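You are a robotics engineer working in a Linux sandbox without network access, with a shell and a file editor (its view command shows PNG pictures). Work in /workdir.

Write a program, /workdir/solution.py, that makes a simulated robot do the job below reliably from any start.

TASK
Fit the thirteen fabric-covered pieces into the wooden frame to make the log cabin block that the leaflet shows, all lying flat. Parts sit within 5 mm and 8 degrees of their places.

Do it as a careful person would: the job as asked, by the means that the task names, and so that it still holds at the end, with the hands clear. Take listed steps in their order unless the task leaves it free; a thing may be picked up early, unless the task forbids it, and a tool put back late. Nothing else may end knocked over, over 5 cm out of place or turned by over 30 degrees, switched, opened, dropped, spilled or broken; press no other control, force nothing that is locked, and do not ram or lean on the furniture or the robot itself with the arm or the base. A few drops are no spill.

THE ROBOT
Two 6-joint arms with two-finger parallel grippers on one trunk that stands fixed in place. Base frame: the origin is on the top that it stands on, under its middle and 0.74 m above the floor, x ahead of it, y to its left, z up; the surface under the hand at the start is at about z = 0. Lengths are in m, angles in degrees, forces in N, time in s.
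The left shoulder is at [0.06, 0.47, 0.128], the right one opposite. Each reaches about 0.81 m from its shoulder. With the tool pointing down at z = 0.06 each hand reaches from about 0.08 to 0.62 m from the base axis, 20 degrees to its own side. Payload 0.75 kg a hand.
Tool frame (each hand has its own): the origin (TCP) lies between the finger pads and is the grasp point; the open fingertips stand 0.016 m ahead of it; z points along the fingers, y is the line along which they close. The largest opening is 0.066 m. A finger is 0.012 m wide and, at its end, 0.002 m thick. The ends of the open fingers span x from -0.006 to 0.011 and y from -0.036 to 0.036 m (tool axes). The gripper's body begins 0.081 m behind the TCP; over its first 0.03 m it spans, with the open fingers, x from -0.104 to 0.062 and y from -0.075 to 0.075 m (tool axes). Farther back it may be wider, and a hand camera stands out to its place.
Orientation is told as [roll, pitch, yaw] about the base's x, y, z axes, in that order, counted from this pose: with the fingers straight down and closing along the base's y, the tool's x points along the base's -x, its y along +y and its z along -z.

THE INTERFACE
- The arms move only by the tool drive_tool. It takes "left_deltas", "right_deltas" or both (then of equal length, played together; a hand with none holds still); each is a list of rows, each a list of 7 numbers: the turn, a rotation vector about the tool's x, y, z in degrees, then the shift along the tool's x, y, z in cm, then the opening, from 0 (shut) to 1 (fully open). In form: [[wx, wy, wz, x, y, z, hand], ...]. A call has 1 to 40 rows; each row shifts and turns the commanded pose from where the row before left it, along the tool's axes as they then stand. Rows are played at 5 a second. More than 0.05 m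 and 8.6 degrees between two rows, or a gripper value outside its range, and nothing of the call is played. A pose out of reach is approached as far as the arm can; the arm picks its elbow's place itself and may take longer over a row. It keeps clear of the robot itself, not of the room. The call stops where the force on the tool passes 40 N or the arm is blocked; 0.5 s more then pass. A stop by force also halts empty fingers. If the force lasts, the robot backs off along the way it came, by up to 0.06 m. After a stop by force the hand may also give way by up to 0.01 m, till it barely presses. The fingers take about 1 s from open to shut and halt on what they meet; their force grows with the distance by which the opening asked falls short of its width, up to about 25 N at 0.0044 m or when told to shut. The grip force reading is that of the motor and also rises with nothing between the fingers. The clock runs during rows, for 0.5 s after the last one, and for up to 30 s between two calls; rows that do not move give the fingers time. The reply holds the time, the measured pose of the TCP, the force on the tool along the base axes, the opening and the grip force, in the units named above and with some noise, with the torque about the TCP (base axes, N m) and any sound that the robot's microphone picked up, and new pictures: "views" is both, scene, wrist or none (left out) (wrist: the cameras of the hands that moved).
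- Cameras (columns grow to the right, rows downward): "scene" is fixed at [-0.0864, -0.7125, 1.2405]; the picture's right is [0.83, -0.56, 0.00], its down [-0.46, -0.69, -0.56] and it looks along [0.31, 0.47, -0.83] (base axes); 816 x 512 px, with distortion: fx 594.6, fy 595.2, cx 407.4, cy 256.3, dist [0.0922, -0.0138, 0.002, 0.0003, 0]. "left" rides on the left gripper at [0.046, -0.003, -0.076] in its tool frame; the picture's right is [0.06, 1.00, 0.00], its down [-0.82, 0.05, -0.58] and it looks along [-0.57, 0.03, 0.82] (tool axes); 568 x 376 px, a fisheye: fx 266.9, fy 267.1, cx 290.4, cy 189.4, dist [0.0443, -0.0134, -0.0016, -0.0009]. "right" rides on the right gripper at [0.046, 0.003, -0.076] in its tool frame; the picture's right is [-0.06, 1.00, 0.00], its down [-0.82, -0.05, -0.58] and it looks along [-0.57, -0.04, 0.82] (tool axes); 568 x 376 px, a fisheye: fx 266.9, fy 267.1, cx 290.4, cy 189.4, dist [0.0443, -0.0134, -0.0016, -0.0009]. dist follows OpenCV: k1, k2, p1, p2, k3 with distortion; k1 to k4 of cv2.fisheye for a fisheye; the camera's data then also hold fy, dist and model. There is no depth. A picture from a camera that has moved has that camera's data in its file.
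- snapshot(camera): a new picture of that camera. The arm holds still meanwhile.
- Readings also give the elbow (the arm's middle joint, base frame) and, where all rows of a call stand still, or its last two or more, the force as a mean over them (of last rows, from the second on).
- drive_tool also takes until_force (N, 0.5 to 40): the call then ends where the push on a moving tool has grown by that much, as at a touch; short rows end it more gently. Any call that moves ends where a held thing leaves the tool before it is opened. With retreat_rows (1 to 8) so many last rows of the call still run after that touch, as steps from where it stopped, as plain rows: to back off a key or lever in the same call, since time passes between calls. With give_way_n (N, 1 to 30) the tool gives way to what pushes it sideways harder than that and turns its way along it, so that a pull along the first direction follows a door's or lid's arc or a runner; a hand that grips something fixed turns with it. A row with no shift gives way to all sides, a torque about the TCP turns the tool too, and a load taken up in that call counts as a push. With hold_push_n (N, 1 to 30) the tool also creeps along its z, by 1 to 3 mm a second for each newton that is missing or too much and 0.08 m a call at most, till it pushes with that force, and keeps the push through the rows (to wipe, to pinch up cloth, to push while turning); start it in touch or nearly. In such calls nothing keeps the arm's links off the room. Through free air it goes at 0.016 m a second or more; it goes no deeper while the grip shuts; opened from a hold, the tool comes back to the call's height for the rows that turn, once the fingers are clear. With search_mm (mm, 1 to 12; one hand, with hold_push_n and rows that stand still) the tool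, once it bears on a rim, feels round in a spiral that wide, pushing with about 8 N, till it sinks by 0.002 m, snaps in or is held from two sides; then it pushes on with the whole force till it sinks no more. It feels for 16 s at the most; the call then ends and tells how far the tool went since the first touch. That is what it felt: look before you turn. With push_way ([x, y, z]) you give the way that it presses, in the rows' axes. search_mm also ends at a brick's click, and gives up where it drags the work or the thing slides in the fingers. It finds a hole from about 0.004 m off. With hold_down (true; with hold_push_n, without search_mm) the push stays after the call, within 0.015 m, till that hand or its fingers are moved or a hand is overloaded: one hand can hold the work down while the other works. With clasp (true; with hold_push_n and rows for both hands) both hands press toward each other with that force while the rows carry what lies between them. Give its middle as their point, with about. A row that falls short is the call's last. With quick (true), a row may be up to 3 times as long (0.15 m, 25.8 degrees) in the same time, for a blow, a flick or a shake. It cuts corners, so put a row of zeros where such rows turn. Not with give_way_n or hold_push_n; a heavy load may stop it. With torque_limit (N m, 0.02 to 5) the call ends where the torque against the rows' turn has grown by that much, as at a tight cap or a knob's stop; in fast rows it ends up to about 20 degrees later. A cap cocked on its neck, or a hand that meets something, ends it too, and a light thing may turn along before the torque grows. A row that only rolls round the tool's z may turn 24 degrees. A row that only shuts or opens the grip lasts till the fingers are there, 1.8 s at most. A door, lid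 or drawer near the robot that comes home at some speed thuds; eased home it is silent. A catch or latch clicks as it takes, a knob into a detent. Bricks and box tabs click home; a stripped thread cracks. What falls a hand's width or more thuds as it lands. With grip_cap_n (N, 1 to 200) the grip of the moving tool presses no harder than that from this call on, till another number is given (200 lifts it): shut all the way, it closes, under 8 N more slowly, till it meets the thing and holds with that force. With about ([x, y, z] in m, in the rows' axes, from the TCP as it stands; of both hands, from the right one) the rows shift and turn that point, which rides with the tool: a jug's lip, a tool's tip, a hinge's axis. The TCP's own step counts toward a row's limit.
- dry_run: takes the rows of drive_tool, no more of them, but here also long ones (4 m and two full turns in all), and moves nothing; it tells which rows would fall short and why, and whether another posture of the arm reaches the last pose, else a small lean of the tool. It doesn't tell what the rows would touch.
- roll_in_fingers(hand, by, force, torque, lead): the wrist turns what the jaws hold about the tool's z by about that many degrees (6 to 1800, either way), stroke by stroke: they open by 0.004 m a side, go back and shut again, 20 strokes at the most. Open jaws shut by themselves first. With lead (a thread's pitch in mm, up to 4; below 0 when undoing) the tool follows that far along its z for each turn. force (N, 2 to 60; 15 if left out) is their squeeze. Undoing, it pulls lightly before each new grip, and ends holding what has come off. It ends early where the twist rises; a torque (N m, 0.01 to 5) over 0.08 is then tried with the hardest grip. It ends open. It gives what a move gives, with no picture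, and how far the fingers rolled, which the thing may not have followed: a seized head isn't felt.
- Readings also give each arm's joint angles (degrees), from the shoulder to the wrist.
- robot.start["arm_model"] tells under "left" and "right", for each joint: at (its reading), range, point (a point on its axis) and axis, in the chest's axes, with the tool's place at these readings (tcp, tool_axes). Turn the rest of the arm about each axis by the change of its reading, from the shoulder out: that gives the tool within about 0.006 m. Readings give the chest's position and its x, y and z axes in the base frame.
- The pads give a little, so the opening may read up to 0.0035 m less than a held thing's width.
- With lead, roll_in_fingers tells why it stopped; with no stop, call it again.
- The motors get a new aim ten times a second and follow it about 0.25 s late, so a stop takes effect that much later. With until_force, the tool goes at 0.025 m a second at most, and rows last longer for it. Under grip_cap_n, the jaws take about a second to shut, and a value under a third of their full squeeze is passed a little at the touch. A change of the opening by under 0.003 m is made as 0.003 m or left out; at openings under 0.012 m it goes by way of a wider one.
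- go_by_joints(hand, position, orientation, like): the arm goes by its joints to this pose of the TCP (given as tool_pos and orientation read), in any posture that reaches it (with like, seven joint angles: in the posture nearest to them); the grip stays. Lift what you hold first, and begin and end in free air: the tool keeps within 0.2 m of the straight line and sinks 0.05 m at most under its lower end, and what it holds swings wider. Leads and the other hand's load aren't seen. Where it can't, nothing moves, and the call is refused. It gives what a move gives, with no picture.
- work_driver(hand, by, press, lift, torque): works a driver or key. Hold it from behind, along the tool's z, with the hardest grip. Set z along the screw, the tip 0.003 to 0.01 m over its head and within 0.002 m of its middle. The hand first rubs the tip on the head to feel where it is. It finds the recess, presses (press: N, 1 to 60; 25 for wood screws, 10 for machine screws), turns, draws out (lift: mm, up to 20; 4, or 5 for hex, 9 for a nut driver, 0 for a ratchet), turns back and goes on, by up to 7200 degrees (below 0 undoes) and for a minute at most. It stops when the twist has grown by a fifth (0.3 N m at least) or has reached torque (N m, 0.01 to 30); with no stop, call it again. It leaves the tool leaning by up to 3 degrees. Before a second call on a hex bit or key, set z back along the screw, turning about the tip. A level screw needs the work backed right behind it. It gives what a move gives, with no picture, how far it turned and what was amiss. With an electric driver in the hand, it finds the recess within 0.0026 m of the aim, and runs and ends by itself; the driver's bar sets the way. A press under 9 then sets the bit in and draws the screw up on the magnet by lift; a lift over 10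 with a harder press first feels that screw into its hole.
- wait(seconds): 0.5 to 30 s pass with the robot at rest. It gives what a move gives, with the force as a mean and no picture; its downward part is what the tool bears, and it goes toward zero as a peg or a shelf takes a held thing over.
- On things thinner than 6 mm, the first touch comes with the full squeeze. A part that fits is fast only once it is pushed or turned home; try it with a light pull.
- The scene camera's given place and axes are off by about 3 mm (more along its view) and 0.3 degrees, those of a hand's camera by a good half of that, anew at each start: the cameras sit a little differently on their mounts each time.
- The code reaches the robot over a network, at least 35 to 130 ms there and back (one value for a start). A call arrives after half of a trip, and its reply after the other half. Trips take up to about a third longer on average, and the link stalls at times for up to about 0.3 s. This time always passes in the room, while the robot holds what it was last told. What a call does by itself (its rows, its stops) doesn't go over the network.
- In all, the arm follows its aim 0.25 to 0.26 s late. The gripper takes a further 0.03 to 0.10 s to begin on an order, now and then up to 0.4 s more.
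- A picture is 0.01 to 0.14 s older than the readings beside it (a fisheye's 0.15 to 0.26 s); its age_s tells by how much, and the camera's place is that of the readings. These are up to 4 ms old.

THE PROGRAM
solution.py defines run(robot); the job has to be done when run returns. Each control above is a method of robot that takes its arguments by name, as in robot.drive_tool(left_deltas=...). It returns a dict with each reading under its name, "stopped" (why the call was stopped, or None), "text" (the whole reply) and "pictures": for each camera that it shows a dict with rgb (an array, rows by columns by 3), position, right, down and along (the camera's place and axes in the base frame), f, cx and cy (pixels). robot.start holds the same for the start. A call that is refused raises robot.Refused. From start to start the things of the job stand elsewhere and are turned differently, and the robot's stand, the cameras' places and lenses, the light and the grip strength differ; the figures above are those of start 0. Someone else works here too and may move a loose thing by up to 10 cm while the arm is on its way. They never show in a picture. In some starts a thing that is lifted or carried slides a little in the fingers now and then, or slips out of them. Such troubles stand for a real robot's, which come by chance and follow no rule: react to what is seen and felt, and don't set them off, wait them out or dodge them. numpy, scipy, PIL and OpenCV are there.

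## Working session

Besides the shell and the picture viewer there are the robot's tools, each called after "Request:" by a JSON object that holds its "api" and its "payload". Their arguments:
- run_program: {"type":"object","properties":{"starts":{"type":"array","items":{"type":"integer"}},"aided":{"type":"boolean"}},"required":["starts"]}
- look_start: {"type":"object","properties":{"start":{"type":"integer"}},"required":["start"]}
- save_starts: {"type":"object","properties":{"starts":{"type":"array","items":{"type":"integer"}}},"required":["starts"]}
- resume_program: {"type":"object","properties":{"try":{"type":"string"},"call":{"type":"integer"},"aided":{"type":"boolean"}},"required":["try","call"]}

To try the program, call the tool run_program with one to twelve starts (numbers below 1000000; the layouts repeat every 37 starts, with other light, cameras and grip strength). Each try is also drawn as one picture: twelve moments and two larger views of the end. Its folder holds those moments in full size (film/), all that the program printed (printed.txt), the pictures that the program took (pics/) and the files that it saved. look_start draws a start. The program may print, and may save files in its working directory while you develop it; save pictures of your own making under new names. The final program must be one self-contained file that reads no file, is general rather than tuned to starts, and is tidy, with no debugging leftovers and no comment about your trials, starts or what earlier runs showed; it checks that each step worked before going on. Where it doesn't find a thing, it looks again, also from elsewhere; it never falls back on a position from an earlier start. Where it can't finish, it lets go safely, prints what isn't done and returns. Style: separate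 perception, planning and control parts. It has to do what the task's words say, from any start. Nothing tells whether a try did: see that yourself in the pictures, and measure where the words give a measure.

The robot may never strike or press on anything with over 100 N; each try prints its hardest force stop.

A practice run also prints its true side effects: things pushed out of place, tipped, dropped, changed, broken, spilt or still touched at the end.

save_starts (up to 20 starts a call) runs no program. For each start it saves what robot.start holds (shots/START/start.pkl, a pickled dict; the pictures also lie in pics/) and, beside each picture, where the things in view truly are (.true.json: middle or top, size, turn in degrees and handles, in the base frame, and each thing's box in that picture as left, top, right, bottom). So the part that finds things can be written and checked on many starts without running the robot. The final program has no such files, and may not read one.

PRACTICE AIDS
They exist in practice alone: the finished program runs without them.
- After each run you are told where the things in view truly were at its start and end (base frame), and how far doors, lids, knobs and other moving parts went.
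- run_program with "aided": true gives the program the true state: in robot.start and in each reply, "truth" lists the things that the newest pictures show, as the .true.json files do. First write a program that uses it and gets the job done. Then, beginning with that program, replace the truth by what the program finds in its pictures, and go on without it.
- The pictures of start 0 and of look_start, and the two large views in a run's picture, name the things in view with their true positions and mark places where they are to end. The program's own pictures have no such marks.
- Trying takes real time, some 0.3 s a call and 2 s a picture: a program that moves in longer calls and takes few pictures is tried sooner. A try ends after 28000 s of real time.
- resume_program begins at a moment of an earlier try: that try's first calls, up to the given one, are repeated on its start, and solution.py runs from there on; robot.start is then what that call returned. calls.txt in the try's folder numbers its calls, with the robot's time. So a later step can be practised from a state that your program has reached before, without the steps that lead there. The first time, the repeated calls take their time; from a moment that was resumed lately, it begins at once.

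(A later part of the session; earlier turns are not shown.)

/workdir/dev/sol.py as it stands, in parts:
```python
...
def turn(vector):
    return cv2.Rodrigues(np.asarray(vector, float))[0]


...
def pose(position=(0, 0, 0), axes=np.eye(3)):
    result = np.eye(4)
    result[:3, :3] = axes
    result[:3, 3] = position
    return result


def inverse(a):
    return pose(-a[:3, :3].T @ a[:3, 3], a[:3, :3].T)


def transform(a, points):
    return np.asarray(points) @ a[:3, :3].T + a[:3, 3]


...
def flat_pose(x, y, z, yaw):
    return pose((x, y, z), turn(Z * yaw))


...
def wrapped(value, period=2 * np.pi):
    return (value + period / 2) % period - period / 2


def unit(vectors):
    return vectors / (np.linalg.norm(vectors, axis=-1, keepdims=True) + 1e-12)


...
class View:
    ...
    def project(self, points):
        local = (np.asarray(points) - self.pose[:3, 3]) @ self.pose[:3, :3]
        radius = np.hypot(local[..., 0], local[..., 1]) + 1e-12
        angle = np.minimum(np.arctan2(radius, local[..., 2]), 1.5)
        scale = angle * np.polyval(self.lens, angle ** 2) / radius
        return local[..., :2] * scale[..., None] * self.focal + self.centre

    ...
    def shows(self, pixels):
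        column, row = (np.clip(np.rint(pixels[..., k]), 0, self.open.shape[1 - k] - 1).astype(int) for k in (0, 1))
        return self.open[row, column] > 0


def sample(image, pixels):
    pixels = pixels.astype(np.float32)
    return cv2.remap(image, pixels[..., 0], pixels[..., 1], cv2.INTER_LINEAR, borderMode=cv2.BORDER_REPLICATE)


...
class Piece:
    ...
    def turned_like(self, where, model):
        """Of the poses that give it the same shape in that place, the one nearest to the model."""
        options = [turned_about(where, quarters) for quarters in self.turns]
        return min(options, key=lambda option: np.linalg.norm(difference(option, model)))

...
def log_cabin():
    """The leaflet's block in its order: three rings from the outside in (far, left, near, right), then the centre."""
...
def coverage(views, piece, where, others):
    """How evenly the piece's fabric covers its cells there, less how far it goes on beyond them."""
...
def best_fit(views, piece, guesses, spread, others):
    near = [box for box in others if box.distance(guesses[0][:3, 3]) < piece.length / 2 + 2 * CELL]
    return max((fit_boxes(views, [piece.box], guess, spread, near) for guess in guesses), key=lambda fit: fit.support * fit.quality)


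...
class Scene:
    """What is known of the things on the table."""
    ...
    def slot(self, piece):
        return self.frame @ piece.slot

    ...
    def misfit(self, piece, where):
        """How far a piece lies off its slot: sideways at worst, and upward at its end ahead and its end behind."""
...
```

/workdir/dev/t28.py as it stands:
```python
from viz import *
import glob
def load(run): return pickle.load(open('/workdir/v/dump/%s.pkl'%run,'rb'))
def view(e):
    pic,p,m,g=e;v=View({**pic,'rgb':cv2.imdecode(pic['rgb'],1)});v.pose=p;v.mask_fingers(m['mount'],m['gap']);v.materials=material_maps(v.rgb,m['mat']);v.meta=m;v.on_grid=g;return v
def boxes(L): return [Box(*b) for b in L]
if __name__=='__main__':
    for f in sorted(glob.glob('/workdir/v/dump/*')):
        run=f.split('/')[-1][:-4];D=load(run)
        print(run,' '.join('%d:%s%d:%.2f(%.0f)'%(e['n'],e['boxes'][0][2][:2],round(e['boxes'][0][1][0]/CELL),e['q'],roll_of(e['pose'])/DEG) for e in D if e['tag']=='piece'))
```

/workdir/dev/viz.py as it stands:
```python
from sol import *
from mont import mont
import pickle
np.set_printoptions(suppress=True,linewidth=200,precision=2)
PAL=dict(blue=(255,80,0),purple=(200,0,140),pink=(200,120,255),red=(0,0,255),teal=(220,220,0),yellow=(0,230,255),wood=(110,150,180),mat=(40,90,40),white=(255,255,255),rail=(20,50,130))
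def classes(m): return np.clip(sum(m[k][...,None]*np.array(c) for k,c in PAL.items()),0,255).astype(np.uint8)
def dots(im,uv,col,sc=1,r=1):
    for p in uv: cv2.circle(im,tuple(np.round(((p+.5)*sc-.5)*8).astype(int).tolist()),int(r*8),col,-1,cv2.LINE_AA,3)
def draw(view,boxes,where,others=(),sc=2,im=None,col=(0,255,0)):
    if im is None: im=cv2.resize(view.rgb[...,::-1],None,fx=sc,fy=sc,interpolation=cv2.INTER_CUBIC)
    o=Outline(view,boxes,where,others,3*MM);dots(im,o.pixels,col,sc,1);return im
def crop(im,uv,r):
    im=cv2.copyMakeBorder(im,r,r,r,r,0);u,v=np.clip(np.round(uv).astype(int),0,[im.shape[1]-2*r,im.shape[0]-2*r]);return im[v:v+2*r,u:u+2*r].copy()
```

```bash
cd /workdir/dev; python3 -c "
from t28 import *
D=load('014_start59')
e=[e for e in D if e['tag']=='piece'][3]
for t in e['views'][-1][2]['truth']: print(t)
print([(e['tag'],e['n']) for e in D][-60:])
"; ./show 014_start59 640 760 | cut -c1-200
```

```text
{'name': 'block frame', 'centre': [0.338, 0.012, 0.01], 'size': [0.211, 0.211, 0.02], 'yaw': -91.0, 'tilt': 0, 'foot_top_z': [0.0, 0.02]}
{'name': 'fabric square', 'centre': [0.474, 0.199, 0.01], 'size': [0.025, 0.025, 0.02], 'yaw': 160.0, 'tilt': 0, 'foot_top_z': [0.0, 0.02]}
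{'name': 'fabric square', 'centre': [0.408, -0.261, 0.016], 'size': [0.025, 0.025, 0.02], 'yaw': -13.0, 'tilt': 0, 'foot_top_z': [0.006, 0.026]}
{'name': 'short fabric log', 'centre': [0.184, 0.238, 0.01], 'size': [0.05, 0.025, 0.02], 'yaw': -19.0, 'tilt': 0, 'foot_top_z': [0.0, 0.02]}
{'name': 'short fabric log', 'centre': [0.312, -0.357, 0.016], 'size': [0.05, 0.025, 0.02], 'yaw': -90.0, 'tilt': 0, 'foot_top_z': [0.006, 0.026]}
{'name': 'short fabric log', 'centre': [0.344, 0.16, 0.016], 'size': [0.075, 0.025, 0.02], 'yaw': 3.0, 'tilt': 0, 'foot_top_z': [0.006, 0.026]}
{'name': 'short fabric log', 'centre': [0.464, -0.147, 0.014], 'size': [0.075, 0.025, 0.02], 'yaw': -134.0, 'tilt': 8, 'foot_top_z': [0.0, 0.029]}
{'name': 'long fabric log', 'centre': [0.221, -0.336, 0.015], 'size': [0.1, 0.025, 0.02], 'yaw': 170.0, 'tilt': 6, 'foot_top_z': [0.0, 0.031]}
{'name': 'long fabric log', 'centre': [0.187, -0.153, 0.013], 'size': [0.1, 0.025, 0.02], 'yaw': -38.0, 'tilt': 4, 'foot_top_z': [0.0, 0.026]}
{'name': 'long fabric log', 'centre': [0.368, -0.32, 0.016], 'size': [0.125, 0.025, 0.02], 'yaw': -90.0, 'tilt': 0, 'foot_top_z': [0.006, 0.026]}
{'name': 'long fabric log', 'centre': [0.296, 0.376, 0.016], 'size': [0.125, 0.025, 0.02], 'yaw': -81.0, 'tilt': 0, 'foot_top_z': [0.006, 0.026]}
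{'name': 'long fabric log', 'centre': [0.312, -0.223, 0.016], 'size': [0.15, 0.025, 0.02], 'yaw': -90.0, 'tilt': 0, 'foot_top_z': [0.006, 0.026]}
{'name': 'long fabric log', 'centre': [0.527, 0.373, 0.01], 'size': [0.15, 0.025, 0.02], 'yaw': 96.0, 'tilt': 0, 'foot_top_z': [0.0, 0.02]}
{'name': 'long fabric log', 'centre': [0.414, 0.01, 0.02], 'size': [0.175, 0.025, 0.02], 'yaw': 89.0, 'tilt': 0, 'foot_top_z': [0.01, 0.03]}
{'name': 'log cabin leaflet', 'centre': [0.61, 0.01, 0.133], 'size': [0.42, 0.193, 0.265], 'yaw': -90.0, 'tilt': 0, 'foot_top_z': [0.0, 0.265]}
{'name': 'small design board', 'centre': [0.34, 0.285, 0.003], 'size': [0.26, 0.17, 0.006], 'yaw': -90.0, 'tilt': 0, 'foot_top_z': [0.0, 0.006]}
[('frame', 483), ('held', 483), ('frame', 490), ('piece', 490), ('piece', 496), ('held', 501), ('frame', 504), ('held', 504), ('frame', 506), ('held', 506), ('frame', 517), ('held', 517), ('frame', 524), ('piece', 524), ('piece', 531), ('held', 536), ('frame', 539), ('held', 539), ('frame', 541), ('held', 541), ('frame', 553), ('held', 553), ('frame', 560), ('piece', 560), ('piece', 567), ('piece', 573), ('held', 579), ('frame', 583), ('held', 583), ('frame', 585), ('held', 585), ('frame', 596), ('held', 596), ('frame', 598), ('held', 598), ('frame', 600), ('held', 600), ('frame', 611), ('held', 611), ('frame', 613), ('held', 613), ('frame', 615), ('held', 615), ('frame', 630), ('held', 630), ('frame', 637), ('piece', 637), ('frame', 678), ('piece', 678), ('frame', 692), ('piece', 692), ('frame', 708), ('frame', 713), ('piece', 713), ('frame', 718), ('piece', 718), ('frame', 732), ('piece', 732), ('frame', 747), ('piece', 747)]
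673 t1004 find frame q0.92 [332. -10.] -1.8
673 t1004 find leaflet q0.94 [507.  -6.] -0.1
673 t1004 survey missing []
675 t1018 plan red 1 right direct 1 lean -8 along 0.00 roll 0
678 t1020 frame q0.89 n750 g11 [ 0.5  0.0  0.0| 0.17 -0.00  0.02]
678 t1020 piece q0.96 n24 g11 [-4.1 -0.1  4.2|-0.34  4.42 -16.21] c0.99
685 t1031 shut gap=0.0 [-8.9  4.1  1.0| 0.03  0.43  0.75]
685 t1031 trouble piece=red 1 why=the fingers did not shut on its sides
689 t1037 plan red 1 right direct 1 lean -8 along 0.00 roll 0
692 t1039 frame q0.84 n755 g11 [-0.2  0.1 -0.1| 0.11  0.01 -0.05]
692 t1039 piece q0.88 n43 g11 [ 1.5  1.0 -1.5| 3.61  0.89  1.58] c1.00
692 t1039 result piece=red 1 misfit=[2.2 1.7 0.8]
708 t1073 frame q0.82 n1557 g1111 [ 0.0  0.0 -0.4| 0.10  0.10  0.09]
708 t1073 check piece=blue 7 q=0.96 cover=0.93 misfit=[ 1.7 -0.1 -1.9]
708 t1073 check piece=blue 6 q=1.0 cover=0.97 misfit=[ 0.7 -0.2  1.8]
708 t1073 check piece=pink 6 q=0.94 cover=0.8 misfit=[1.  0.4 0.5]
708 t1073 check piece=pink 5 q=1.0 cover=0.88 misfit=[ 0.5  0.9 -0.9]
708 t1073 check piece=purple 5 q=0.27 cover=0.92 misfit=[ 6.  -4.4 -3.7]
708 t1073 check piece=purple 4 q=0.99 cover=0.83 misfit=[ 0.9 -0.   2.1]
708 t1073 check piece=yellow 4 q=0.97 cover=0.94 misfit=[1.  0.8 0.5]
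708 t1073 check piece=yellow 3 q=0.14 cover=0.95 misfit=[ 4.9  1.1 -1.3]
708 t1073 check piece=teal 3 q=0.28 cover=0.96 misfit=[ 1.2 -0.5 -0.3]
708 t1073 check piece=teal 2 q=0.72 cover=-0.59 misfit=[ 8.6  2.2 -2.1]
708 t1073 check piece=white 2 q=0.06 cover=0.83 misfit=[ 7.3 -0.1 -0.6]
708 t1073 check piece=white 1 q=0.1 cover=1.0 misfit=[ 1.5  0.1 -1.3]
708 t1073 check piece=red 1 q=0.81 cover=0.55 misfit=[6.9 0.7 0.6]
710 t1084 plan purple 5 right direct 1 lean -16 along 0.00 roll 0
713 t1086 frame q0.82 n372 g11 [-0.4 -0.6 -0.1| 0.24 -0.18  0.01]
713 t1086 piece q1.00 n89 g11 [-1.1  0.9  1.1| 7.36 -0.18  0.15] c0.89
713 t1086 result piece=purple 5 misfit=[0.8 0.8 1.2]
715 t1095 plan yellow 3 right direct 1 lean 0 along 0.00 roll 0
718 t1096 frame q0.78 n449 g11 [ 0.9  1.0 -0.3|-0.04  0.34 -0.16]
718 t1096 piece q0.72 n60 g11 [ 0.1 -1.3  3.5|-28.77 -4.24 -0.76] c0.93
723 t1106 shut gap=0.0014 [ 3.2 -5.0 -0.7|-0.54  0.19  0.10]
723 t1106 trouble piece=yellow 3 why=the fingers did not shut on its sides
729 t1124 plan yellow 3 right direct 0 lean 0 along 0.00 roll 0
732 t1126 frame q0.79 n492 g11 [-0.5  2.0  0.1|-0.08 -0.15  0.36]
732 t1126 piece q0.66 n48 g11 [-0.6  3.7 -0.9|-6.22  5.12  3.03] c0.94
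740 t1138 shut gap=0.0 [ 3.6 -5.0 -0.9|-0.12 -0.10 -0.51]
740 t1138 trouble piece=yellow 3 why=the fingers did not shut on its sides
744 t1144 plan yellow 3 right direct 0 lean 0 along 0.00 roll 0
747 t1146 frame q0.81 n516 g11 [ 0.8  3.2  0.3| 0.10 -0.19  0.08]
747 t1146 piece q0.84 n79 g11 [ 2.1  1.2 -2.2|-19.00 -7.17 -4.24] c0.98
753 t1156 shut gap=0.0 [-1.3  1.0  0.5|-0.07 -0.04 -0.09]
753 t1156 trouble piece=yellow 3 why=the fingers did not shut on its sides
758 t1171 plan yellow 3 right direct 1 lean 0 along 0.00 roll 0
```

```bash
cd /workdir/dev; cat > t32.py <<'E'
from t28 import *
import sys,time
LC={(p.fabric,p.cells):p for p in log_cabin()}
def truth_rel(v,p,frame):
    T=v.meta['truth'] or []
    fr=[t for t in T if t['name']=='block frame']
    if not fr: return None
    F=flat_pose(*fr[0]['centre'][:2],0,wrapped(fr[0]['yaw']*DEG,np.pi/2));s=(F@p.slot)[:3,3]
    c=[t for t in T if 'fabric' in t['name'] and abs(max(t['size'])-p.length)<.004]
    if not c: return None
    t=min(c,key=lambda t:np.linalg.norm(np.array(t['centre'])-s))
    return 'd%4.1f tilt%3d top%4.0f'%(np.linalg.norm((np.array(t['centre'])-s)[:2])/MM,t['tilt'],t['foot_top_z'][1]/MM-30)
if __name__=='__main__':
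  for run in sys.argv[1:]:
    for e in load(run):
        if e['tag']!='piece': continue
        b=e['boxes'][0];p=replace(LC[b[2],round(b[1][0]/CELL)],marks=b[3]);O=boxes(e['others'])
        sc=Scene();sc.frame=O[0].pose@pose(-Z*FRAME_FLOOR/2);slot=p.turned_like(sc.slot(p),e['guess'])
        if np.linalg.norm((slot-e['guess'])[:2,3])>.012: continue
        V=[view(v) for v in e['views']];out=[]
        for m in (p.marks,None)[p.marks is None:]:
            pp=replace(p,marks=m)
            f=best_fit(V,pp,[slot],[1*MM,1*MM,.3*MM,.4*DEG,.3*DEG,1.5*DEG/p.cells],O)
            out.append('%s q%.2f n%3d c%.2f mis%4.1f'%('nm' if m is None else 'mk',f.quality,f.support,coverage(V,pp,f.pose,O),sc.misfit(p,f.pose)[0]/MM))
        print(run[4:],e['n'],'%-7s%d'%(p.fabric,p.cells),truth_rel(V[-1],p,sc.frame),'| free q%.2f'%e['q'],np.round(np.array(sc.misfit(p,e['pose']))/MM,1),'|',' | '.join(out),flush=True)
E
python3 t32.py 014_start59 014_start43 014_start37; ls ../v/dump
```

```text
start59 98 blue   7 d 1.2 tilt  0 top   0 | free q0.99 [ 0.9 -0.2  0.8] | mk q0.99 n546 c0.96 mis 0.9 | nm q0.97 n263 c0.94 mis 1.0
start59 137 blue   6 d 0.4 tilt  0 top   0 | free q0.99 [ 0.7 -0.8  0.6] | mk q0.99 n436 c0.95 mis 0.7 | nm q0.96 n156 c0.96 mis 0.8
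start59 177 pink   6 d 0.4 tilt  0 top   0 | free q0.96 [ 0.3 -0.3 -0.1] | mk q0.97 n442 c0.88 mis 0.3 | nm q0.92 n178 c0.87 mis 0.5
start59 234 pink   5 d 0.4 tilt  0 top   0 | free q0.95 [ 1.4 -0.7 -0.2] | mk q0.98 n325 c0.88 mis 1.4 | nm q0.92 n 91 c0.89 mis 0.4
start59 267 purple 5 d 0.7 tilt  0 top   0 | free q0.87 [0.9 1.4 0. ] | mk q0.88 n276 c0.88 mis 0.9 | nm q0.67 n 79 c0.89 mis 1.0
start59 323 purple 4 d 1.0 tilt  0 top   0 | free q0.99 [ 0.6  0.1 -0.5] | mk q0.99 n254 c0.82 mis 0.7 | nm q0.98 n 65 c0.81 mis 0.6
start59 363 yellow 4 d 0.5 tilt  0 top   0 | free q0.97 [ 0.4 -0.1  0.2] | mk q0.98 n265 c0.93 mis 0.4 | nm q0.97 n 71 c0.93 mis 0.4
start59 394 yellow 3 d 1.0 tilt  0 top   0 | free q0.97 [ 1.5  0.3 -0.2] | mk q0.98 n202 c0.96 mis 1.4 | nm q0.98 n 61 c0.96 mis 1.2
start59 430 teal   3 d 1.0 tilt  0 top   0 | free q0.51 [ 1.6 -0.6  2.2] | mk q0.41 n 88 c0.97 mis 1.3 | nm q0.78 n 57 c0.98 mis 0.9
start59 490 teal   2 d 0.8 tilt  0 top   0 | free q1.00 [ 0.5 -0.6 -0.5] | mk q1.00 n121 c0.97 mis 0.5 | nm q1.00 n 34 c0.97 mis 0.5
start59 524 white  2 d 1.7 tilt  0 top   0 | free q0.93 [ 0.9 -0.2  0.4] | mk q0.93 n119 c0.91 mis 0.7 | nm q1.00 n 38 c0.91 mis 0.6
start59 560 white  1 d 0.1 tilt  0 top   0 | free q0.98 [1.1 1.2 1.2] | mk q0.98 n 62 c1.00 mis 0.9 | nm q0.99 n 16 c1.00 mis 0.7
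start59 637 red    1 d 2.0 tilt  0 top   0 | free q0.41 [ 2.3 -6.5 -5.8] | mk q0.30 n 13 c1.00 mis 1.2 | nm q0.19 n  1 c1.00 mis 0.7
start59 678 red    1 d 2.0 tilt  0 top   0 | free q0.96 [4.1 3.  2.6] | nm q0.45 n  4 c1.00 mis 1.2
start59 692 red    1 d 2.2 tilt  0 top   0 | free q0.88 [2.2 1.7 0.8] | nm q0.34 n  3 c1.00 mis 1.2
start59 713 purple 5 d 0.3 tilt  0 top   0 | free q1.00 [0.8 0.8 1.2] | nm q1.00 n 32 c0.91 mis 0.5
start59 718 yellow 3 d 1.3 tilt  0 top   0 | free q0.72 [ inf  5.1 -0.5] | nm q0.88 n 10 c0.95 mis 0.4
start59 732 yellow 3 d 1.2 tilt  0 top   0 | free q0.66 [ inf  8.6 -1.2] | nm q0.87 n 51 c0.96 mis 3.0
start59 747 yellow 3 d 2.6 tilt  0 top   0 | free q0.84 [1.6 3.8 1.7] | nm q0.54 n 22 c0.96 mis 3.0
start43 81 blue   7 d 2.0 tilt  0 top   0 | free q0.93 [2.7 0.3 0.1] | mk q0.98 n551 c0.97 mis 2.6 | nm q0.92 n194 c0.98 mis 2.4
start43 112 blue   6 d 0.8 tilt  0 top   0 | free q0.96 [ 1.  -0.3  0.3] | mk q0.98 n414 c0.95 mis 0.9 | nm q0.96 n158 c0.96 mis 1.0
start43 146 pink   6 d 0.3 tilt  0 top   0 | free q0.95 [ 0.4 -1.2 -0.2] | mk q0.94 n456 c0.76 mis 0.4 | nm q0.88 n203 c0.68 mis 0.5
start43 182 pink   5 d 0.3 tilt  0 top   0 | free q0.94 [ 0.8  1.  -0.9] | mk q0.93 n374 c0.86 mis 0.8 | nm q0.87 n138 c0.82 mis 0.5
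start43 221 purple 5 d 1.1 tilt  0 top   0 | free q0.90 [ 0.9  1.4 -0.8] | mk q0.90 n294 c0.87 mis 0.9 | nm q0.79 n100 c0.87 mis 0.7
start43 271 purple 4 d 0.7 tilt  0 top   0 | free q1.00 [ 1.3 -0.8 -0.1] | mk q0.99 n244 c0.83 mis 1.3 | nm q0.92 n 59 c0.83 mis 0.8
start43 312 yellow 4 d 0.9 tilt  0 top   0 | free q0.97 [0.6 0.1 0.5] | mk q0.97 n283 c0.90 mis 0.6 | nm q0.95 n 97 c0.90 mis 0.7
start43 345 yellow 3 d 1.5 tilt  0 top   0 | free q0.97 [ 1.6 -0.3 -0.8] | mk q0.97 n183 c0.90 mis 1.5 | nm q0.94 n 50 c0.87 mis 1.2
start43 380 teal   3 d 1.1 tilt  0 top   0 | free q1.00 [ 0.7 -1.6  1. ] | mk q1.00 n199 c0.97 mis 0.7 | nm q1.00 n 57 c0.97 mis 0.8
start43 439 teal   2 d 1.1 tilt  0 top   0 | free q0.66 [1.8 0.6 0.1] | mk q0.57 n 68 c0.98 mis 1.2 | nm q1.00 n 35 c0.99 mis 1.0
start43 474 white  2 d 1.1 tilt  0 top   0 | free q0.92 [1.1 1.3 0.9] | mk q0.90 n132 c0.93 mis 0.8 | nm q0.88 n 44 c0.93 mis 0.9
start43 512 white  1 d 1.6 tilt  0 top   0 | free q0.92 [1.2 1.3 1.3] | mk q0.95 n 64 c0.89 mis 1.0 | nm q1.00 n 20 c0.89 mis 0.7
start43 598 red    1 d 2.0 tilt  0 top   0 | free q0.99 [ 1.9 -0.   0. ] | mk q0.97 n 50 c1.00 mis 1.9 | nm q0.44 n  4 c1.00 mis 0.9
start43 619 blue   7 d 0.7 tilt  0 top   0 | free q0.98 [ 1.3 -0.2 -1.1] | nm q0.95 n142 c0.96 mis 1.0
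start43 627 pink   5 d 0.7 tilt  0 top   0 | free q0.93 [ 0.7 -1.3  0.1] | nm q0.94 n 75 c0.92 mis 0.6
start43 635 purple 5 d 1.0 tilt  0 top   0 | free q0.94 [1.6 0.7 0.8] | nm q0.95 n 30 c0.89 mis 1.2
start43 640 yellow 3 d 1.1 tilt  0 top   0 | free q0.92 [ 1.3 -0.9  2.6] | nm q0.75 n  8 c0.94 mis 0.6
start43 646 teal   2 d 2.1 tilt  0 top   0 | free q0.70 [ inf  3.2 -1.7] | nm q0.73 n  7 c0.96 mis 1.3
start43 660 teal   2 d 2.2 tilt  0 top   0 | free q0.78 [inf 3.4 2.8] | nm q0.89 n  8 c0.97 mis 1.3
start43 678 teal   2 d 1.7 tilt  0 top   0 | free q0.73 [inf 4.9 2.9] | nm q0.79 n 16 c0.98 mis 2.1
start37 95 blue   7 d 1.0 tilt  0 top   0 | free q0.96 [ 0.6  1.2 -0.4] | mk q0.97 n556 c0.97 mis 0.6 | nm q0.95 n258 c0.96 mis 0.7
start37 201 blue   6 d 0.5 tilt  0 top   0 | free q0.99 [ 0.7  0.2 -0.4] | mk q0.99 n433 c0.95 mis 0.7 | nm q0.96 n145 c0.95 mis 0.6
start37 236 pink   6 d 0.8 tilt  0 top   0 | free q0.99 [ 0.7 -0.5  0.9] | mk q1.00 n417 c0.80 mis 0.5 | nm q0.99 n137 c0.87 mis 1.1
start37 296 pink   5 d 0.3 tilt  0 top   0 | free q0.95 [ 0.5  1.2 -0.2] | mk q0.95 n402 c0.84 mis 0.5 | nm q0.93 n186 c0.86 mis 0.8
start37 326 purple 5 d 1.3 tilt  0 top   0 | free q0.89 [ 0.7  0.1 -0.7] | mk q0.88 n295 c0.88 mis 0.7 | nm q0.73 n 92 c0.87 mis 0.7
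start37 360 purple 4 d 1.0 tilt  0 top   0 | free q0.92 [1.2 0.6 0. ] | mk q0.93 n275 c0.84 mis 1.2 | nm q0.80 n 76 c0.84 mis 0.8
start37 395 yellow 4 d 0.4 tilt  0 top   0 | free q0.99 [ 0.7 -0.2 -0.3] | mk q0.99 n247 c0.90 mis 0.7 | nm q0.99 n 75 c0.90 mis 0.6
start37 430 yellow 3 d 0.9 tilt  0 top   0 | free q0.96 [0.9 0.2 0.3] | mk q0.99 n180 c0.96 mis 1.1 | nm q0.97 n 50 c0.98 mis 0.5
start37 489 teal   3 d 1.1 tilt  0 top   0 | free q0.97 [ 1.   1.4 -0.8] | mk q0.95 n209 c0.96 mis 1.1 | nm q0.88 n 67 c0.97 mis 1.1
start37 520 teal   2 d 1.3 tilt  0 top   0 | free q0.97 [ 1.3  1.7 -0.4] | mk q0.92 n137 c0.96 mis 1.3 | nm q0.78 n 42 c0.96 mis 1.3
start37 553 white  2 d 1.1 tilt  0 top   0 | free q0.94 [0.2 0.2 0.2] | mk q0.91 n125 c0.86 mis 0.2 | nm q1.00 n 41 c0.86 mis 0.1
start37 603 white  1 d 0.4 tilt  0 top   0 | free q0.94 [ 0.6  0.3 -0.3] | mk q0.94 n 61 c0.95 mis 0.6 | nm q1.00 n 17 c0.95 mis 0.6
start37 662 red    1 d 2.0 tilt  0 top   0 | free q0.74 [2.3 2.3 2.3] | mk q0.88 n 46 c1.00 mis 1.3 | nm q0.44 n  4 c1.00 mis 1.2
start37 683 blue   7 d 1.7 tilt  0 top   0 | free q0.99 [ 0.6 -0.7  1.1] | nm q0.99 n130 c0.95 mis 0.5
start37 690 blue   6 d 1.1 tilt  0 top   0 | free q1.00 [ 1.2 -1.   0.1] | nm q0.96 n 78 c0.97 mis 1.1
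start37 698 pink   5 d 1.3 tilt  0 top   0 | free q0.91 [ 1.1 -0.2 -1.7] | nm q0.97 n 83 c0.85 mis 0.6
start37 703 purple 5 d 1.3 tilt  0 top   0 | free q0.96 [ 1.2 -0.9  0.8] | nm q0.95 n 23 c0.87 mis 0.7
start37 710 purple 4 d 0.9 tilt  0 top   0 | free q0.91 [ 1.6  2.4 -2.6] | nm q0.91 n 12 c0.83 mis 0.8
start37 717 teal   3 d 2.1 tilt  0 top   0 | free q1.00 [ 1.2 -0.7  0.8] | nm q0.89 n  8 c0.96 mis 1.1
start37 722 teal   2 d 0.8 tilt  0 top   0 | free q0.92 [ 1.3  0.2 -0.3] | nm q0.78 n  7 c0.94 mis 1.1
start37 727 white  2 d 0.8 tilt  0 top   0 | free q0.99 [ 0.8 -0.5 -0.9] | nm q0.85 n  8 c0.92 mis 0.9
start37 732 red    1 d 2.0 tilt  0 top   0 | free q0.92 [inf 4.1 5.2] | nm q0.24 n  2 c1.00 mis 1.1
012_start37.pkl
012_start39.pkl
012_start42.pkl
012_start43.pkl
012_start50.pkl
012_start56.pkl
012_start62.pkl
012_start67.pkl
012_start72.pkl
014_start37.pkl
014_start42.pkl
014_start43.pkl
014_start59.pkl
014_start62.pkl
014_start67.pkl
```

```bash
cd /workdir/dev; rm -f ../v/a.jpg; cat mont.py; cat > t33.py <<'E'
from t28 import *
import sys
ims=[]
for a in sys.argv[1:]:
    run,n=a.split(':')
    for e in load(run):
        if e['n']==int(n) and e['tag'] in('piece','held'):
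            for v in e['views']:
                v=view(v);c=v.project(e['pose'][:3,3])*3
                ims.append(crop(cv2.resize(v.rgb[...,::-1],None,fx=3,fy=3,interpolation=cv2.INTER_CUBIC),c,200))
                ims.append(crop(draw(v,boxes(e['boxes']),e['pose'],boxes(e['others']),3),c,200))
rows=[np.hstack(ims[i:i+4]+[ims[0]*0]*(4-len(ims[i:i+4]))) for i in range(0,len(ims),4)]
cv2.imwrite('/workdir/v/a.jpg',np.vstack(rows))
E
python3 t33.py 014_start59:637 014_start59:430 014_start43:439
```

```text
import sys,cv2,numpy as np
def mont(ims,out,cols=3,sc=1.0,labels=None):
    ims=[cv2.resize(i,None,fx=sc,fy=sc,interpolation=cv2.INTER_CUBIC if sc>1 else cv2.INTER_AREA) for i in ims]
    h=max(i.shape[0] for i in ims);w=max(i.shape[1] for i in ims)
    ims=[cv2.copyMakeBorder(i,0,h-i.shape[0],0,w-i.shape[1],0) for i in ims]
    if labels:
        for i,l in zip(ims,labels): cv2.putText(i,str(l),(4,16),0,.5,(0,0,0),3);cv2.putText(i,str(l),(4,16),0,.5,(0,255,255),1)
    while len(ims)%cols: ims.append(ims[0]*0)
    cv2.imwrite(out,np.vstack([np.hstack(ims[k:k+cols]) for k in range(0,len(ims),cols)]),[1,92] if out.endswith('jpg') else [])
if __name__=='__main__':
    fs=sys.argv[3:]
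    mont([cv2.imread(f) for f in fs],'/workdir/v/a.jpg',int(sys.argv[1]),float(sys.argv[2]),[f.split('/')[-1][:-4] for f in fs])
```

View /workdir/v/a.jpg

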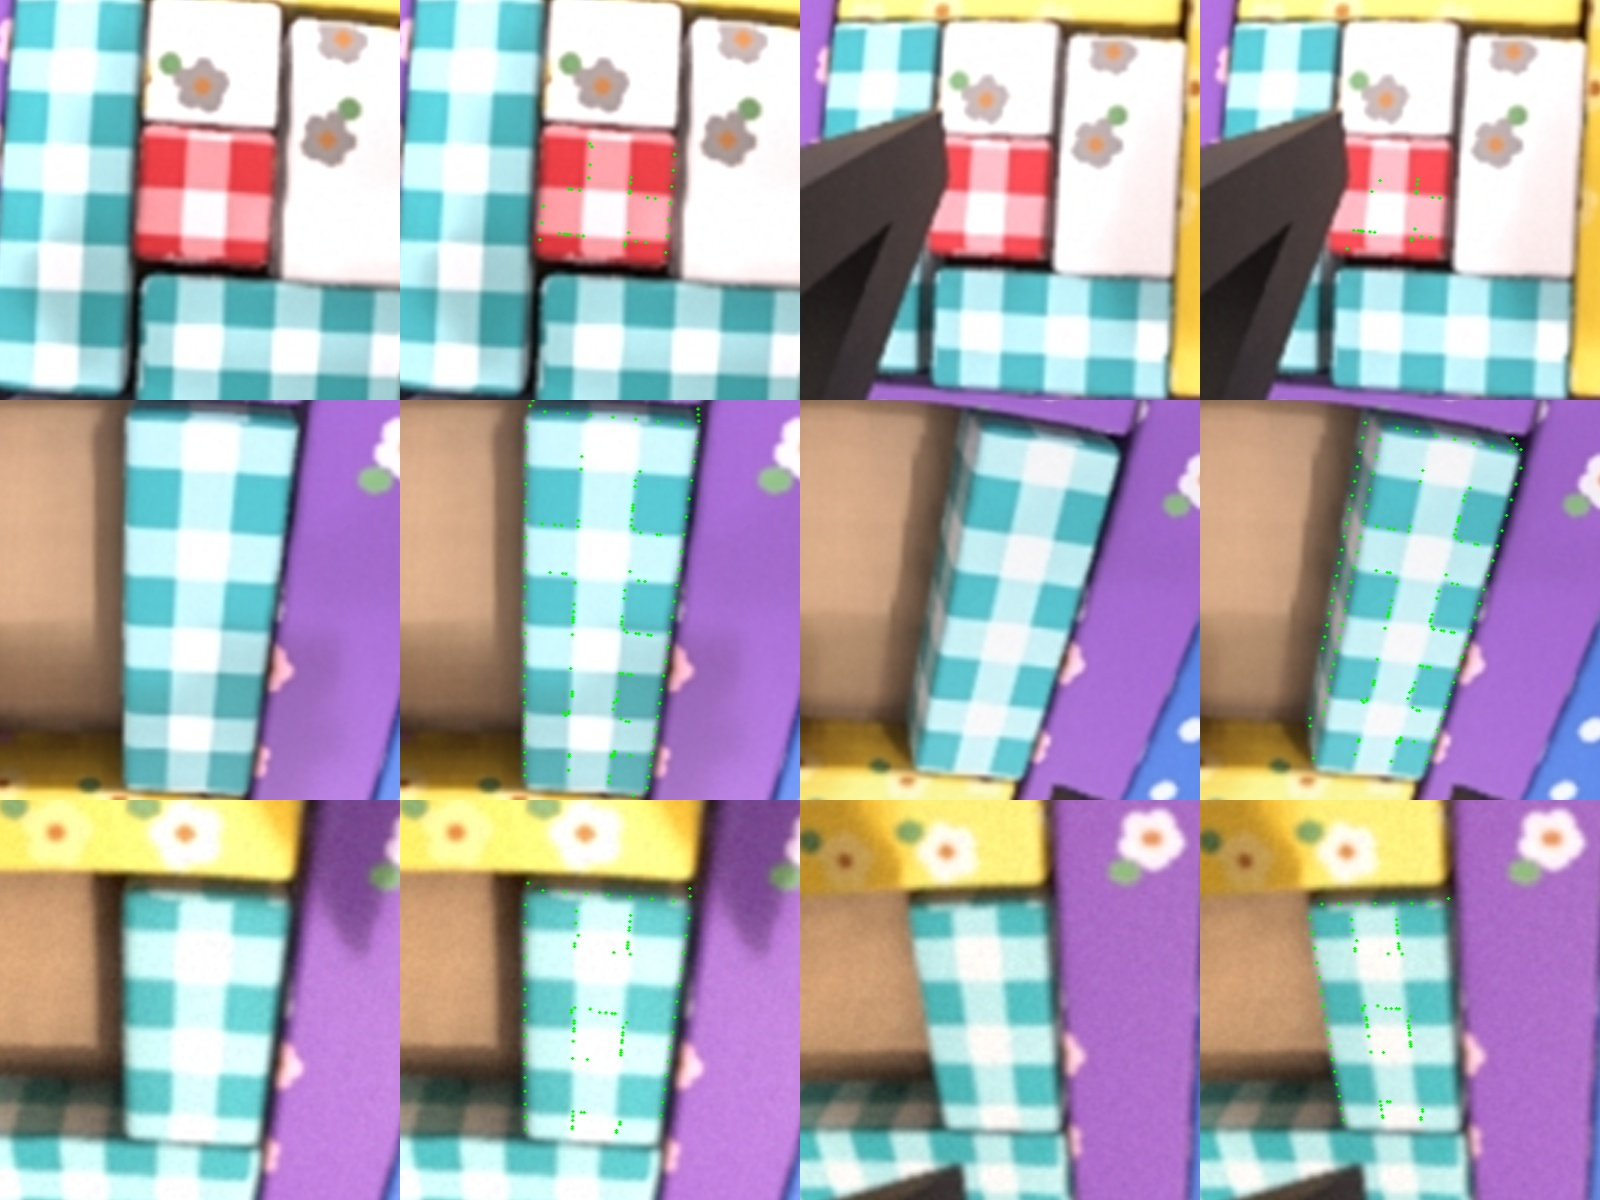

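```bash
cd /workdir/dev; cat > t34.py <<'E'
from t32 import *
PRINT_PITCH=0.7*MM
def top_points(box):
    x, y = (np.arange(-half + 1.5*MM, half - 1.5*MM, PRINT_PITCH) for half in box.size[:2] / 2)
    return np.stack(np.broadcast_arrays(x[None], y[:, None], box.size[2] / 2), -1)
def print_of(view, points):
    pixels = view.project(points)
    colour, seen = np.log(sample(view.smooth, pixels) + 20), view.shows(pixels)
    detail = cv2.GaussianBlur(colour, (0, 0), 0.8) - cv2.GaussianBlur(colour, (0, 0), 3)
    return detail, cv2.erode(seen.astype(np.uint8), np.ones((7, 7), np.uint8)) > 0
def match_top(views, box, spread=np.array([4*MM,8*DEG,8*DEG])):
    points=top_points(box)
    def placed(step):
        top=pose(Z*box.size[2]/2)
        return box.pose@top@pose(Z*step[0],turn(np.r_[step[1:],0]))@inverse(top)
    def compare(step,seen=None):
        (a,sa),(b,sb)=(print_of(v,transform(placed(step),points)) for v in views)
        seen=sa&sb if seen is None else seen
        a,b=(unit(i[seen].ravel()) for i in (a,b))
        return a-b,seen
    def like(step):
        m,s=compare(step);return 1-m@m/2 if s.sum()>100 else 0
    step=max((np.array([z,0,0]) for z in np.arange(-8,9,2)*MM),key=like)
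    prior=np.diag(spread**-2.)
    for _ in range(6):
        m,seen=compare(step)
        if seen.sum()<100: return box.pose,spread,0.
        J=np.array([(compare(step+d,seen)[0]-compare(step-d,seen)[0])/(2*d.sum()) for d in np.diag([.3*MM,DEG,DEG*CELL/box.size[0]])]).T
        w=(seen.sum()/20)/(m@m+.02)
        C=np.linalg.inv(w*J.T@J+prior);step=step-C@(w*J.T@m+prior@step)
    return placed(step),np.sqrt(np.diag(C)),like(step)
def truth_near(v,p,where,frame):
    T=v.meta['truth'] or []
    fr=[t for t in T if t['name']=='block frame']
    c=[t for t in T if 'fabric' in t['name'] and abs(max(t['size'])-p.length)<.004]
    if not c: return None
    s=where[:3,3]
    if fr: s=(flat_pose(*fr[0]['centre'][:2],0,wrapped(fr[0]['yaw']*DEG,np.pi/2))@inverse(frame)@where)[:3,3]
    t=min(c,key=lambda t:np.linalg.norm(np.array(t['centre'])-s))
    return t['centre'][2]/MM,t['tilt']
tilt=lambda a:np.arccos(min(1,a[2,2]))/DEG
if __name__=='__main__':
  for run in sys.argv[1:]:
    for e in load(run):
        if e['tag']!='piece' or len(e['views'])<2: continue
        b=e['boxes'][0];p=replace(LC[b[2],round(b[1][0]/CELL)],marks=b[3]);O=boxes(e['others']);frame=O[0].pose@pose(-Z*FRAME_FLOOR/2)
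        V=[view(v) for v in e['views']];t0=time.time()
        w,s,l=match_top(V,Box(e['pose'],b[1],b[2]));tr=truth_near(V[-1],p,e['pose'],frame)
        if tr: print(run[4:],e['n'],'%-7s%d'%(p.fabric,p.cells),'true z%2.0f t%2d | outline q%.2f dz%5.1f t%4.1f | stereo l%.2f dz%5.1f t%4.1f'%(*tr,e['q'],e['pose'][2,3]/MM-tr[0],tilt(e['pose']),l,w[2,3]/MM-tr[0],tilt(w)),np.round(s/[MM,DEG,DEG],1),'b%.0f g%d%d %.2fs'%(np.linalg.norm((V[0].pose-V[1].pose)[:3,3])/MM,V[0].on_grid,V[1].on_grid,time.time()-t0),flush=True)
E
python3 t34.py 014_start59 014_start43 > /tmp/s1; cat /tmp/s1 | cut -c6-
```

```text
59 43 blue   7 true z10 t 0 | outline q0.91 dz -1.2 t 3.1 | stereo l0.98 dz  0.5 t 0.2 [0.1 0.8 0.1] b50 g11 0.09s
59 48 blue   7 true z10 t 0 | outline q0.91 dz -0.9 t 3.3 | stereo l0.98 dz  0.5 t 0.6 [0.1 0.7 0.1] b49 g11 0.17s
59 70 blue   7 true z16 t 0 | outline q0.98 dz -0.5 t 0.1 | stereo l0.96 dz  0.6 t 3.1 [0.1 0.7 0.1] b64 g11 0.18s
59 98 blue   7 true z20 t 0 | outline q0.99 dz  0.3 t 0.4 | stereo l0.96 dz  0.5 t 3.4 [0.1 0.9 0.1] b65 g11 0.12s
59 104 blue   6 true z10 t 0 | outline q0.94 dz -0.2 t 2.5 | stereo l0.97 dz  0.5 t 2.6 [0.1 1.1 0.1] b55 g11 0.15s
59 137 blue   6 true z20 t 0 | outline q0.99 dz -0.1 t 1.5 | stereo l0.98 dz  0.2 t 4.1 [0.1 0.9 0.1] b56 g11 0.15s
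59 144 pink   6 true z16 t 0 | outline q0.91 dz -0.3 t 0.7 | stereo l0.98 dz  1.0 t 1.5 [0.1 0.6 0.1] b54 g11 0.16s
59 177 pink   6 true z20 t 0 | outline q0.96 dz -0.2 t 0.7 | stereo l0.98 dz -0.3 t 0.2 [0.1 0.6 0.1] b55 g11 0.09s
59 184 pink   5 true z16 t 0 | outline q0.96 dz -0.4 t 0.8 | stereo l0.97 dz  0.0 t 0.6 [0.1 1.1 0.2] b47 g11 0.11s
59 206 pink   5 true z20 t 0 | outline q0.89 dz -0.2 t 0.7 | stereo l0.98 dz  2.7 t 5.7 [0.1 0.6 0.1] b48 g11 0.11s
59 234 pink   5 true z20 t 0 | outline q0.95 dz -0.4 t 0.6 | stereo l0.98 dz  0.3 t 1.3 [0.1 0.7 0.1] b47 g11 0.12s
59 239 purple 5 true z16 t 0 | outline q0.96 dz -0.7 t 0.6 | stereo l0.98 dz  0.6 t 2.2 [0.1 0.6 0.1] b50 g11 0.13s
59 267 purple 5 true z20 t 0 | outline q0.87 dz  0.7 t 0.6 | stereo l0.98 dz  0.5 t 1.3 [0.1 0.6 0.2] b49 g11 0.15s
59 272 purple 4 true z13 t 4 | outline q0.91 dz  0.0 t 4.2 | stereo l0.98 dz  0.8 t 3.9 [0.1 0.8 0.2] b45 g11 0.10s
59 292 purple 4 true z20 t 0 | outline q0.94 dz -0.7 t 1.4 | stereo l0.97 dz -0.2 t 3.1 [0.1 0.9 0.2] b43 g11 0.11s
59 323 purple 4 true z20 t 0 | outline q0.99 dz -0.2 t 3.2 | stereo l0.96 dz -0.3 t 3.8 [0.2 1.  0.2] b45 g11 0.11s
59 331 yellow 4 true z15 t 6 | outline q0.94 dz  0.0 t 6.2 | stereo l0.99 dz  0.7 t 6.5 [0.1 0.8 0.2] b42 g11 0.16s
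59 363 yellow 4 true z20 t 0 | outline q0.97 dz  0.1 t 1.2 | stereo l0.99 dz  0.5 t 1.1 [0.1 0.8 0.1] b44 g11 0.13s
59 368 yellow 3 true z14 t 8 | outline q0.92 dz -0.1 t 6.9 | stereo l0.99 dz  1.0 t 8.9 [0.1 0.8 0.2] b42 g11 0.08s
59 394 yellow 3 true z20 t 0 | outline q0.97 dz  0.1 t 3.5 | stereo l0.99 dz  0.3 t 0.6 [0.1 0.8 0.2] b43 g11 0.09s
59 401 teal   3 true z16 t 0 | outline q0.94 dz -0.7 t 1.9 | stereo l0.98 dz  0.4 t 2.1 [0.1 0.9 0.3] b42 g11 0.04s
59 430 teal   3 true z20 t 0 | outline q0.51 dz  0.8 t 4.7 | stereo l0.98 dz  1.9 t 0.7 [0.1 0.8 0.2] b42 g11 0.04s
59 437 teal   2 true z16 t 0 | outline q0.92 dz -1.2 t 3.8 | stereo l0.99 dz  0.2 t 0.4 [0.1 1.5 0.6] b41 g11 0.03s
59 457 teal   2 true z10 t 0 | outline q0.98 dz -0.2 t 2.4 | stereo l0.97 dz  0.2 t 1.7 [0.3 2.8 1.1] b40 g11 0.06s
59 490 teal   2 true z20 t 0 | outline q1.00 dz -0.5 t 2.0 | stereo l0.99 dz  0.0 t 0.2 [0.2 2.  0.8] b43 g11 0.06s
59 496 white  2 true z10 t 0 | outline q0.98 dz  0.2 t 0.4 | stereo l0.99 dz -0.4 t 3.8 [0.2 1.7 0.8] b45 g11 0.03s
59 524 white  2 true z20 t 0 | outline q0.93 dz  0.1 t 1.5 | stereo l0.98 dz  0.6 t 1.9 [0.2 2.4 1.3] b43 g11 0.03s
59 531 white  1 true z16 t 0 | outline q0.78 dz -0.3 t 1.4 | stereo l0.99 dz  0.7 t 2.3 [0.3 1.7 2.5] b44 g11 0.02s
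59 560 white  1 true z20 t 0 | outline q0.98 dz  0.9 t 1.7 | stereo l1.00 dz  1.2 t 0.4 [0.2 1.4 1.9] b43 g11 0.02s
59 567 red    1 true z10 t 0 | outline q0.88 dz -0.8 t10.9 | stereo l0.99 dz  0.3 t 2.8 [0.2 1.1 1.4] b40 g11 0.02s
59 573 red    1 true z10 t 0 | outline q0.94 dz  0.1 t 2.7 | stereo l0.99 dz  0.4 t 0.7 [0.3 2.7 2.5] b42 g11 0.02s
59 637 red    1 true z20 t 0 | outline q0.41 dz -6.1 t 6.0 | stereo l0.96 dz  0.4 t 1.3 [0.5 4.  3. ] b44 g11 0.02s
59 678 red    1 true z20 t 0 | outline q0.96 dz  2.9 t 8.4 | stereo l0.98 dz  0.7 t 4.7 [0.2 1.5 1.3] b43 g11 0.02s
59 692 red    1 true z20 t 0 | outline q0.88 dz  1.3 t 5.1 | stereo l0.98 dz  0.6 t 3.0 [0.2 1.6 1.3] b43 g11 0.02s
59 713 purple 5 true z20 t 0 | outline q1.00 dz  1.1 t 7.4 | stereo l0.97 dz  0.6 t 1.5 [0.1 0.6 0.1] b51 g11 0.11s
59 718 yellow 3 true z20 t 0 | outline q0.72 dz  3.5 t29.1 | stereo l0.99 dz -2.6 t 5.2 [0.1 1.6 0.2] b44 g11 0.06s
59 732 yellow 3 true z20 t 0 | outline q0.66 dz  4.6 t24.2 | stereo l0.98 dz -1.9 t 1.7 [0.1 1.6 0.3] b41 g11 0.08s
59 747 yellow 3 true z20 t 0 | outline q0.84 dz  2.8 t 3.9 | stereo l0.98 dz  0.7 t 0.1 [0.1 0.9 0.2] b40 g11 0.07s
43 43 blue   7 true z13 t 4 | outline q0.97 dz  0.0 t 2.3 | stereo l0.95 dz  0.5 t 5.9 [0.1 0.8 0.1] b64 g11 0.14s
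43 49 blue   7 true z13 t 4 | outline q0.96 dz  0.2 t 2.4 | stereo l0.98 dz  1.1 t 5.4 [0.1 0.9 0.1] b64 g11 0.20s
43 81 blue   7 true z20 t 0 | outline q0.93 dz  0.2 t 2.7 | stereo l0.94 dz  0.0 t 6.0 [0.2 1.3 0.2] b64 g11 0.09s
43 87 blue   6 true z14 t 5 | outline q0.99 dz  0.0 t 6.4 | stereo l0.94 dz  0.9 t 4.1 [0.1 1.2 0.2] b50 g11 0.14s
43 112 blue   6 true z20 t 0 | outline q0.96 dz  0.0 t 3.5 | stereo l0.95 dz  0.4 t 4.0 [0.1 0.9 0.1] b56 g11 0.13s
43 119 pink   6 true z16 t 0 | outline q0.95 dz -0.3 t 0.8 | stereo l0.96 dz  1.6 t 3.3 [0.1 0.7 0.1] b55 g11 0.09s
43 146 pink   6 true z20 t 0 | outline q0.95 dz -0.7 t 0.8 | stereo l0.95 dz -1.1 t 0.9 [0.1 0.9 0.1] b52 g11 0.14s
43 153 pink   5 true z16 t 0 | outline q0.94 dz -0.5 t 5.5 | stereo l0.90 dz  2.6 t 1.1 [0.2 1.3 0.3] b46 g11 0.14s
43 182 pink   5 true z20 t 0 | outline q0.94 dz  0.1 t 2.5 | stereo l0.92 dz  0.8 t 3.0 [0.2 1.2 0.2] b49 g11 0.08s
43 189 purple 5 true z16 t 0 | outline q0.95 dz -0.2 t 2.3 | stereo l0.96 dz  0.8 t 0.8 [0.1 0.6 0.1] b49 g11 0.11s
43 221 purple 5 true z20 t 0 | outline q0.90 dz  0.3 t 1.3 | stereo l0.95 dz  1.2 t 2.5 [0.1 0.8 0.1] b47 g11 0.12s
43 226 purple 4 true z10 t 0 | outline q0.95 dz -1.4 t 1.8 | stereo l0.97 dz -0.1 t 1.3 [0.1 0.8 0.2] b43 g11 0.10s
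43 246 purple 4 true z20 t 0 | outline q0.93 dz -0.0 t 0.8 | stereo l0.93 dz  0.4 t 1.3 [0.1 1.2 0.2] b44 g11 0.10s
43 271 purple 4 true z20 t 0 | outline q1.00 dz -0.4 t 3.2 | stereo l0.93 dz -0.5 t 4.7 [0.2 1.5 0.4] b43 g11 0.06s
43 279 yellow 4 true z15 t 6 | outline q0.97 dz -0.3 t 5.9 | stereo l0.97 dz  0.9 t 6.5 [0.1 0.9 0.2] b42 g11 0.13s
43 312 yellow 4 true z20 t 0 | outline q0.97 dz  0.3 t 0.8 | stereo l0.91 dz  0.8 t 0.8 [0.2 1.6 0.3] b43 g11 0.10s
43 317 yellow 3 true z16 t 0 | outline q0.84 dz -0.4 t 1.3 | stereo l0.95 dz  0.9 t 1.2 [0.1 1.6 0.4] b42 g11 0.11s
43 345 yellow 3 true z20 t 0 | outline q0.97 dz -0.6 t 1.4 | stereo l0.93 dz -0.0 t 3.9 [0.2 1.7 0.3] b42 g11 0.12s
43 353 teal   3 true z10 t 0 | outline q0.92 dz -0.8 t 4.3 | stereo l0.98 dz  0.8 t 1.7 [0.1 1.2 0.4] b42 g11 0.08s
43 380 teal   3 true z20 t 0 | outline q1.00 dz -0.3 t 2.2 | stereo l0.97 dz  0.3 t 1.5 [0.1 1.2 0.4] b42 g11 0.08s
43 387 teal   2 true z16 t 0 | outline q0.87 dz -0.9 t 4.1 | stereo l0.99 dz  0.4 t 0.6 [0.1 1.5 0.6] b41 g11 0.07s
43 410 teal   2 true z16 t 0 | outline q0.81 dz -0.7 t10.1 | stereo l0.92 dz -0.2 t 7.9 [0.2 1.7 0.9] b44 g11 0.06s
43 439 teal   2 true z20 t 0 | outline q0.66 dz  0.4 t 1.6 | stereo l0.98 dz  0.7 t 0.6 [0.1 1.1 0.5] b43 g11 0.08s
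43 444 white  2 true z16 t 0 | outline q0.88 dz -0.3 t 1.5 | stereo l0.96 dz -0.2 t 2.3 [0.3 2.3 1. ] b44 g11 0.06s
43 474 white  2 true z20 t 0 | outline q0.92 dz  1.1 t 5.9 | stereo l0.99 dz  0.9 t 2.3 [0.2 1.7 0.8] b41 g11 0.06s
43 481 white  1 true z16 t 0 | outline q0.94 dz -0.9 t 2.7 | stereo l0.98 dz  0.9 t 1.4 [0.2 1.8 1.9] b43 g11 0.02s
43 512 white  1 true z20 t 0 | outline q0.92 dz  1.1 t 1.1 | stereo l0.98 dz  1.4 t 1.6 [0.2 1.5 1.8] b43 g11 0.02s
43 520 red    1 true z10 t 0 | outline q1.00 dz -0.0 t 6.4 | stereo l0.99 dz  0.6 t 3.4 [0.2 2.5 1.9] b41 g11 0.03s
43 530 red    1 true z10 t 0 | outline q0.00 dz -0.0 t 6.4 | stereo l0.45 dz-11.2 t15.7 [0.9 4.7 4.8] b42 g11 0.05s
43 572 red    1 true z10 t 0 | outline q0.89 dz  0.9 t 5.8 | stereo l0.97 dz  0.7 t 1.1 [0.2 1.6 1.5] b44 g11 0.04s
43 598 red    1 true z20 t 0 | outline q0.99 dz  0.0 t 0.4 | stereo l0.97 dz  0.4 t 0.4 [0.2 1.8 1.6] b42 g11 0.04s
43 619 blue   7 true z20 t 0 | outline q0.98 dz -0.6 t 0.4 | stereo l0.95 dz -0.6 t 1.4 [0.1 1.  0.1] b61 g11 0.16s
43 627 pink   5 true z20 t 0 | outline q0.93 dz -0.6 t 1.6 | stereo l0.94 dz -0.2 t 2.4 [0.1 0.9 0.2] b46 g11 0.13s
43 635 purple 5 true z20 t 0 | outline q0.94 dz  0.8 t 1.7 | stereo l0.88 dz  0.2 t 1.9 [0.1 0.9 0.2] b48 g11 0.12s
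43 640 yellow 3 true z20 t 0 | outline q0.92 dz  0.9 t 2.7 | stereo l0.97 dz  1.9 t 2.0 [0.1 1.2 0.3] b41 g11 0.09s
43 646 teal   2 true z20 t 0 | outline q0.70 dz  1.7 t24.9 | stereo l0.98 dz -2.5 t 2.8 [0.3 3.1 1.1] b41 g11 0.05s
43 660 teal   2 true z20 t 0 | outline q0.78 dz  4.3 t28.5 | stereo l0.98 dz -2.2 t 4.0 [0.3 2.3 1. ] b45 g11 0.05s
43 678 teal   2 true z20 t 0 | outline q0.73 dz  4.8 t25.4 | stereo l0.99 dz -2.2 t 2.2 [0.2 1.8 0.6] b42 g11 0.05s
```

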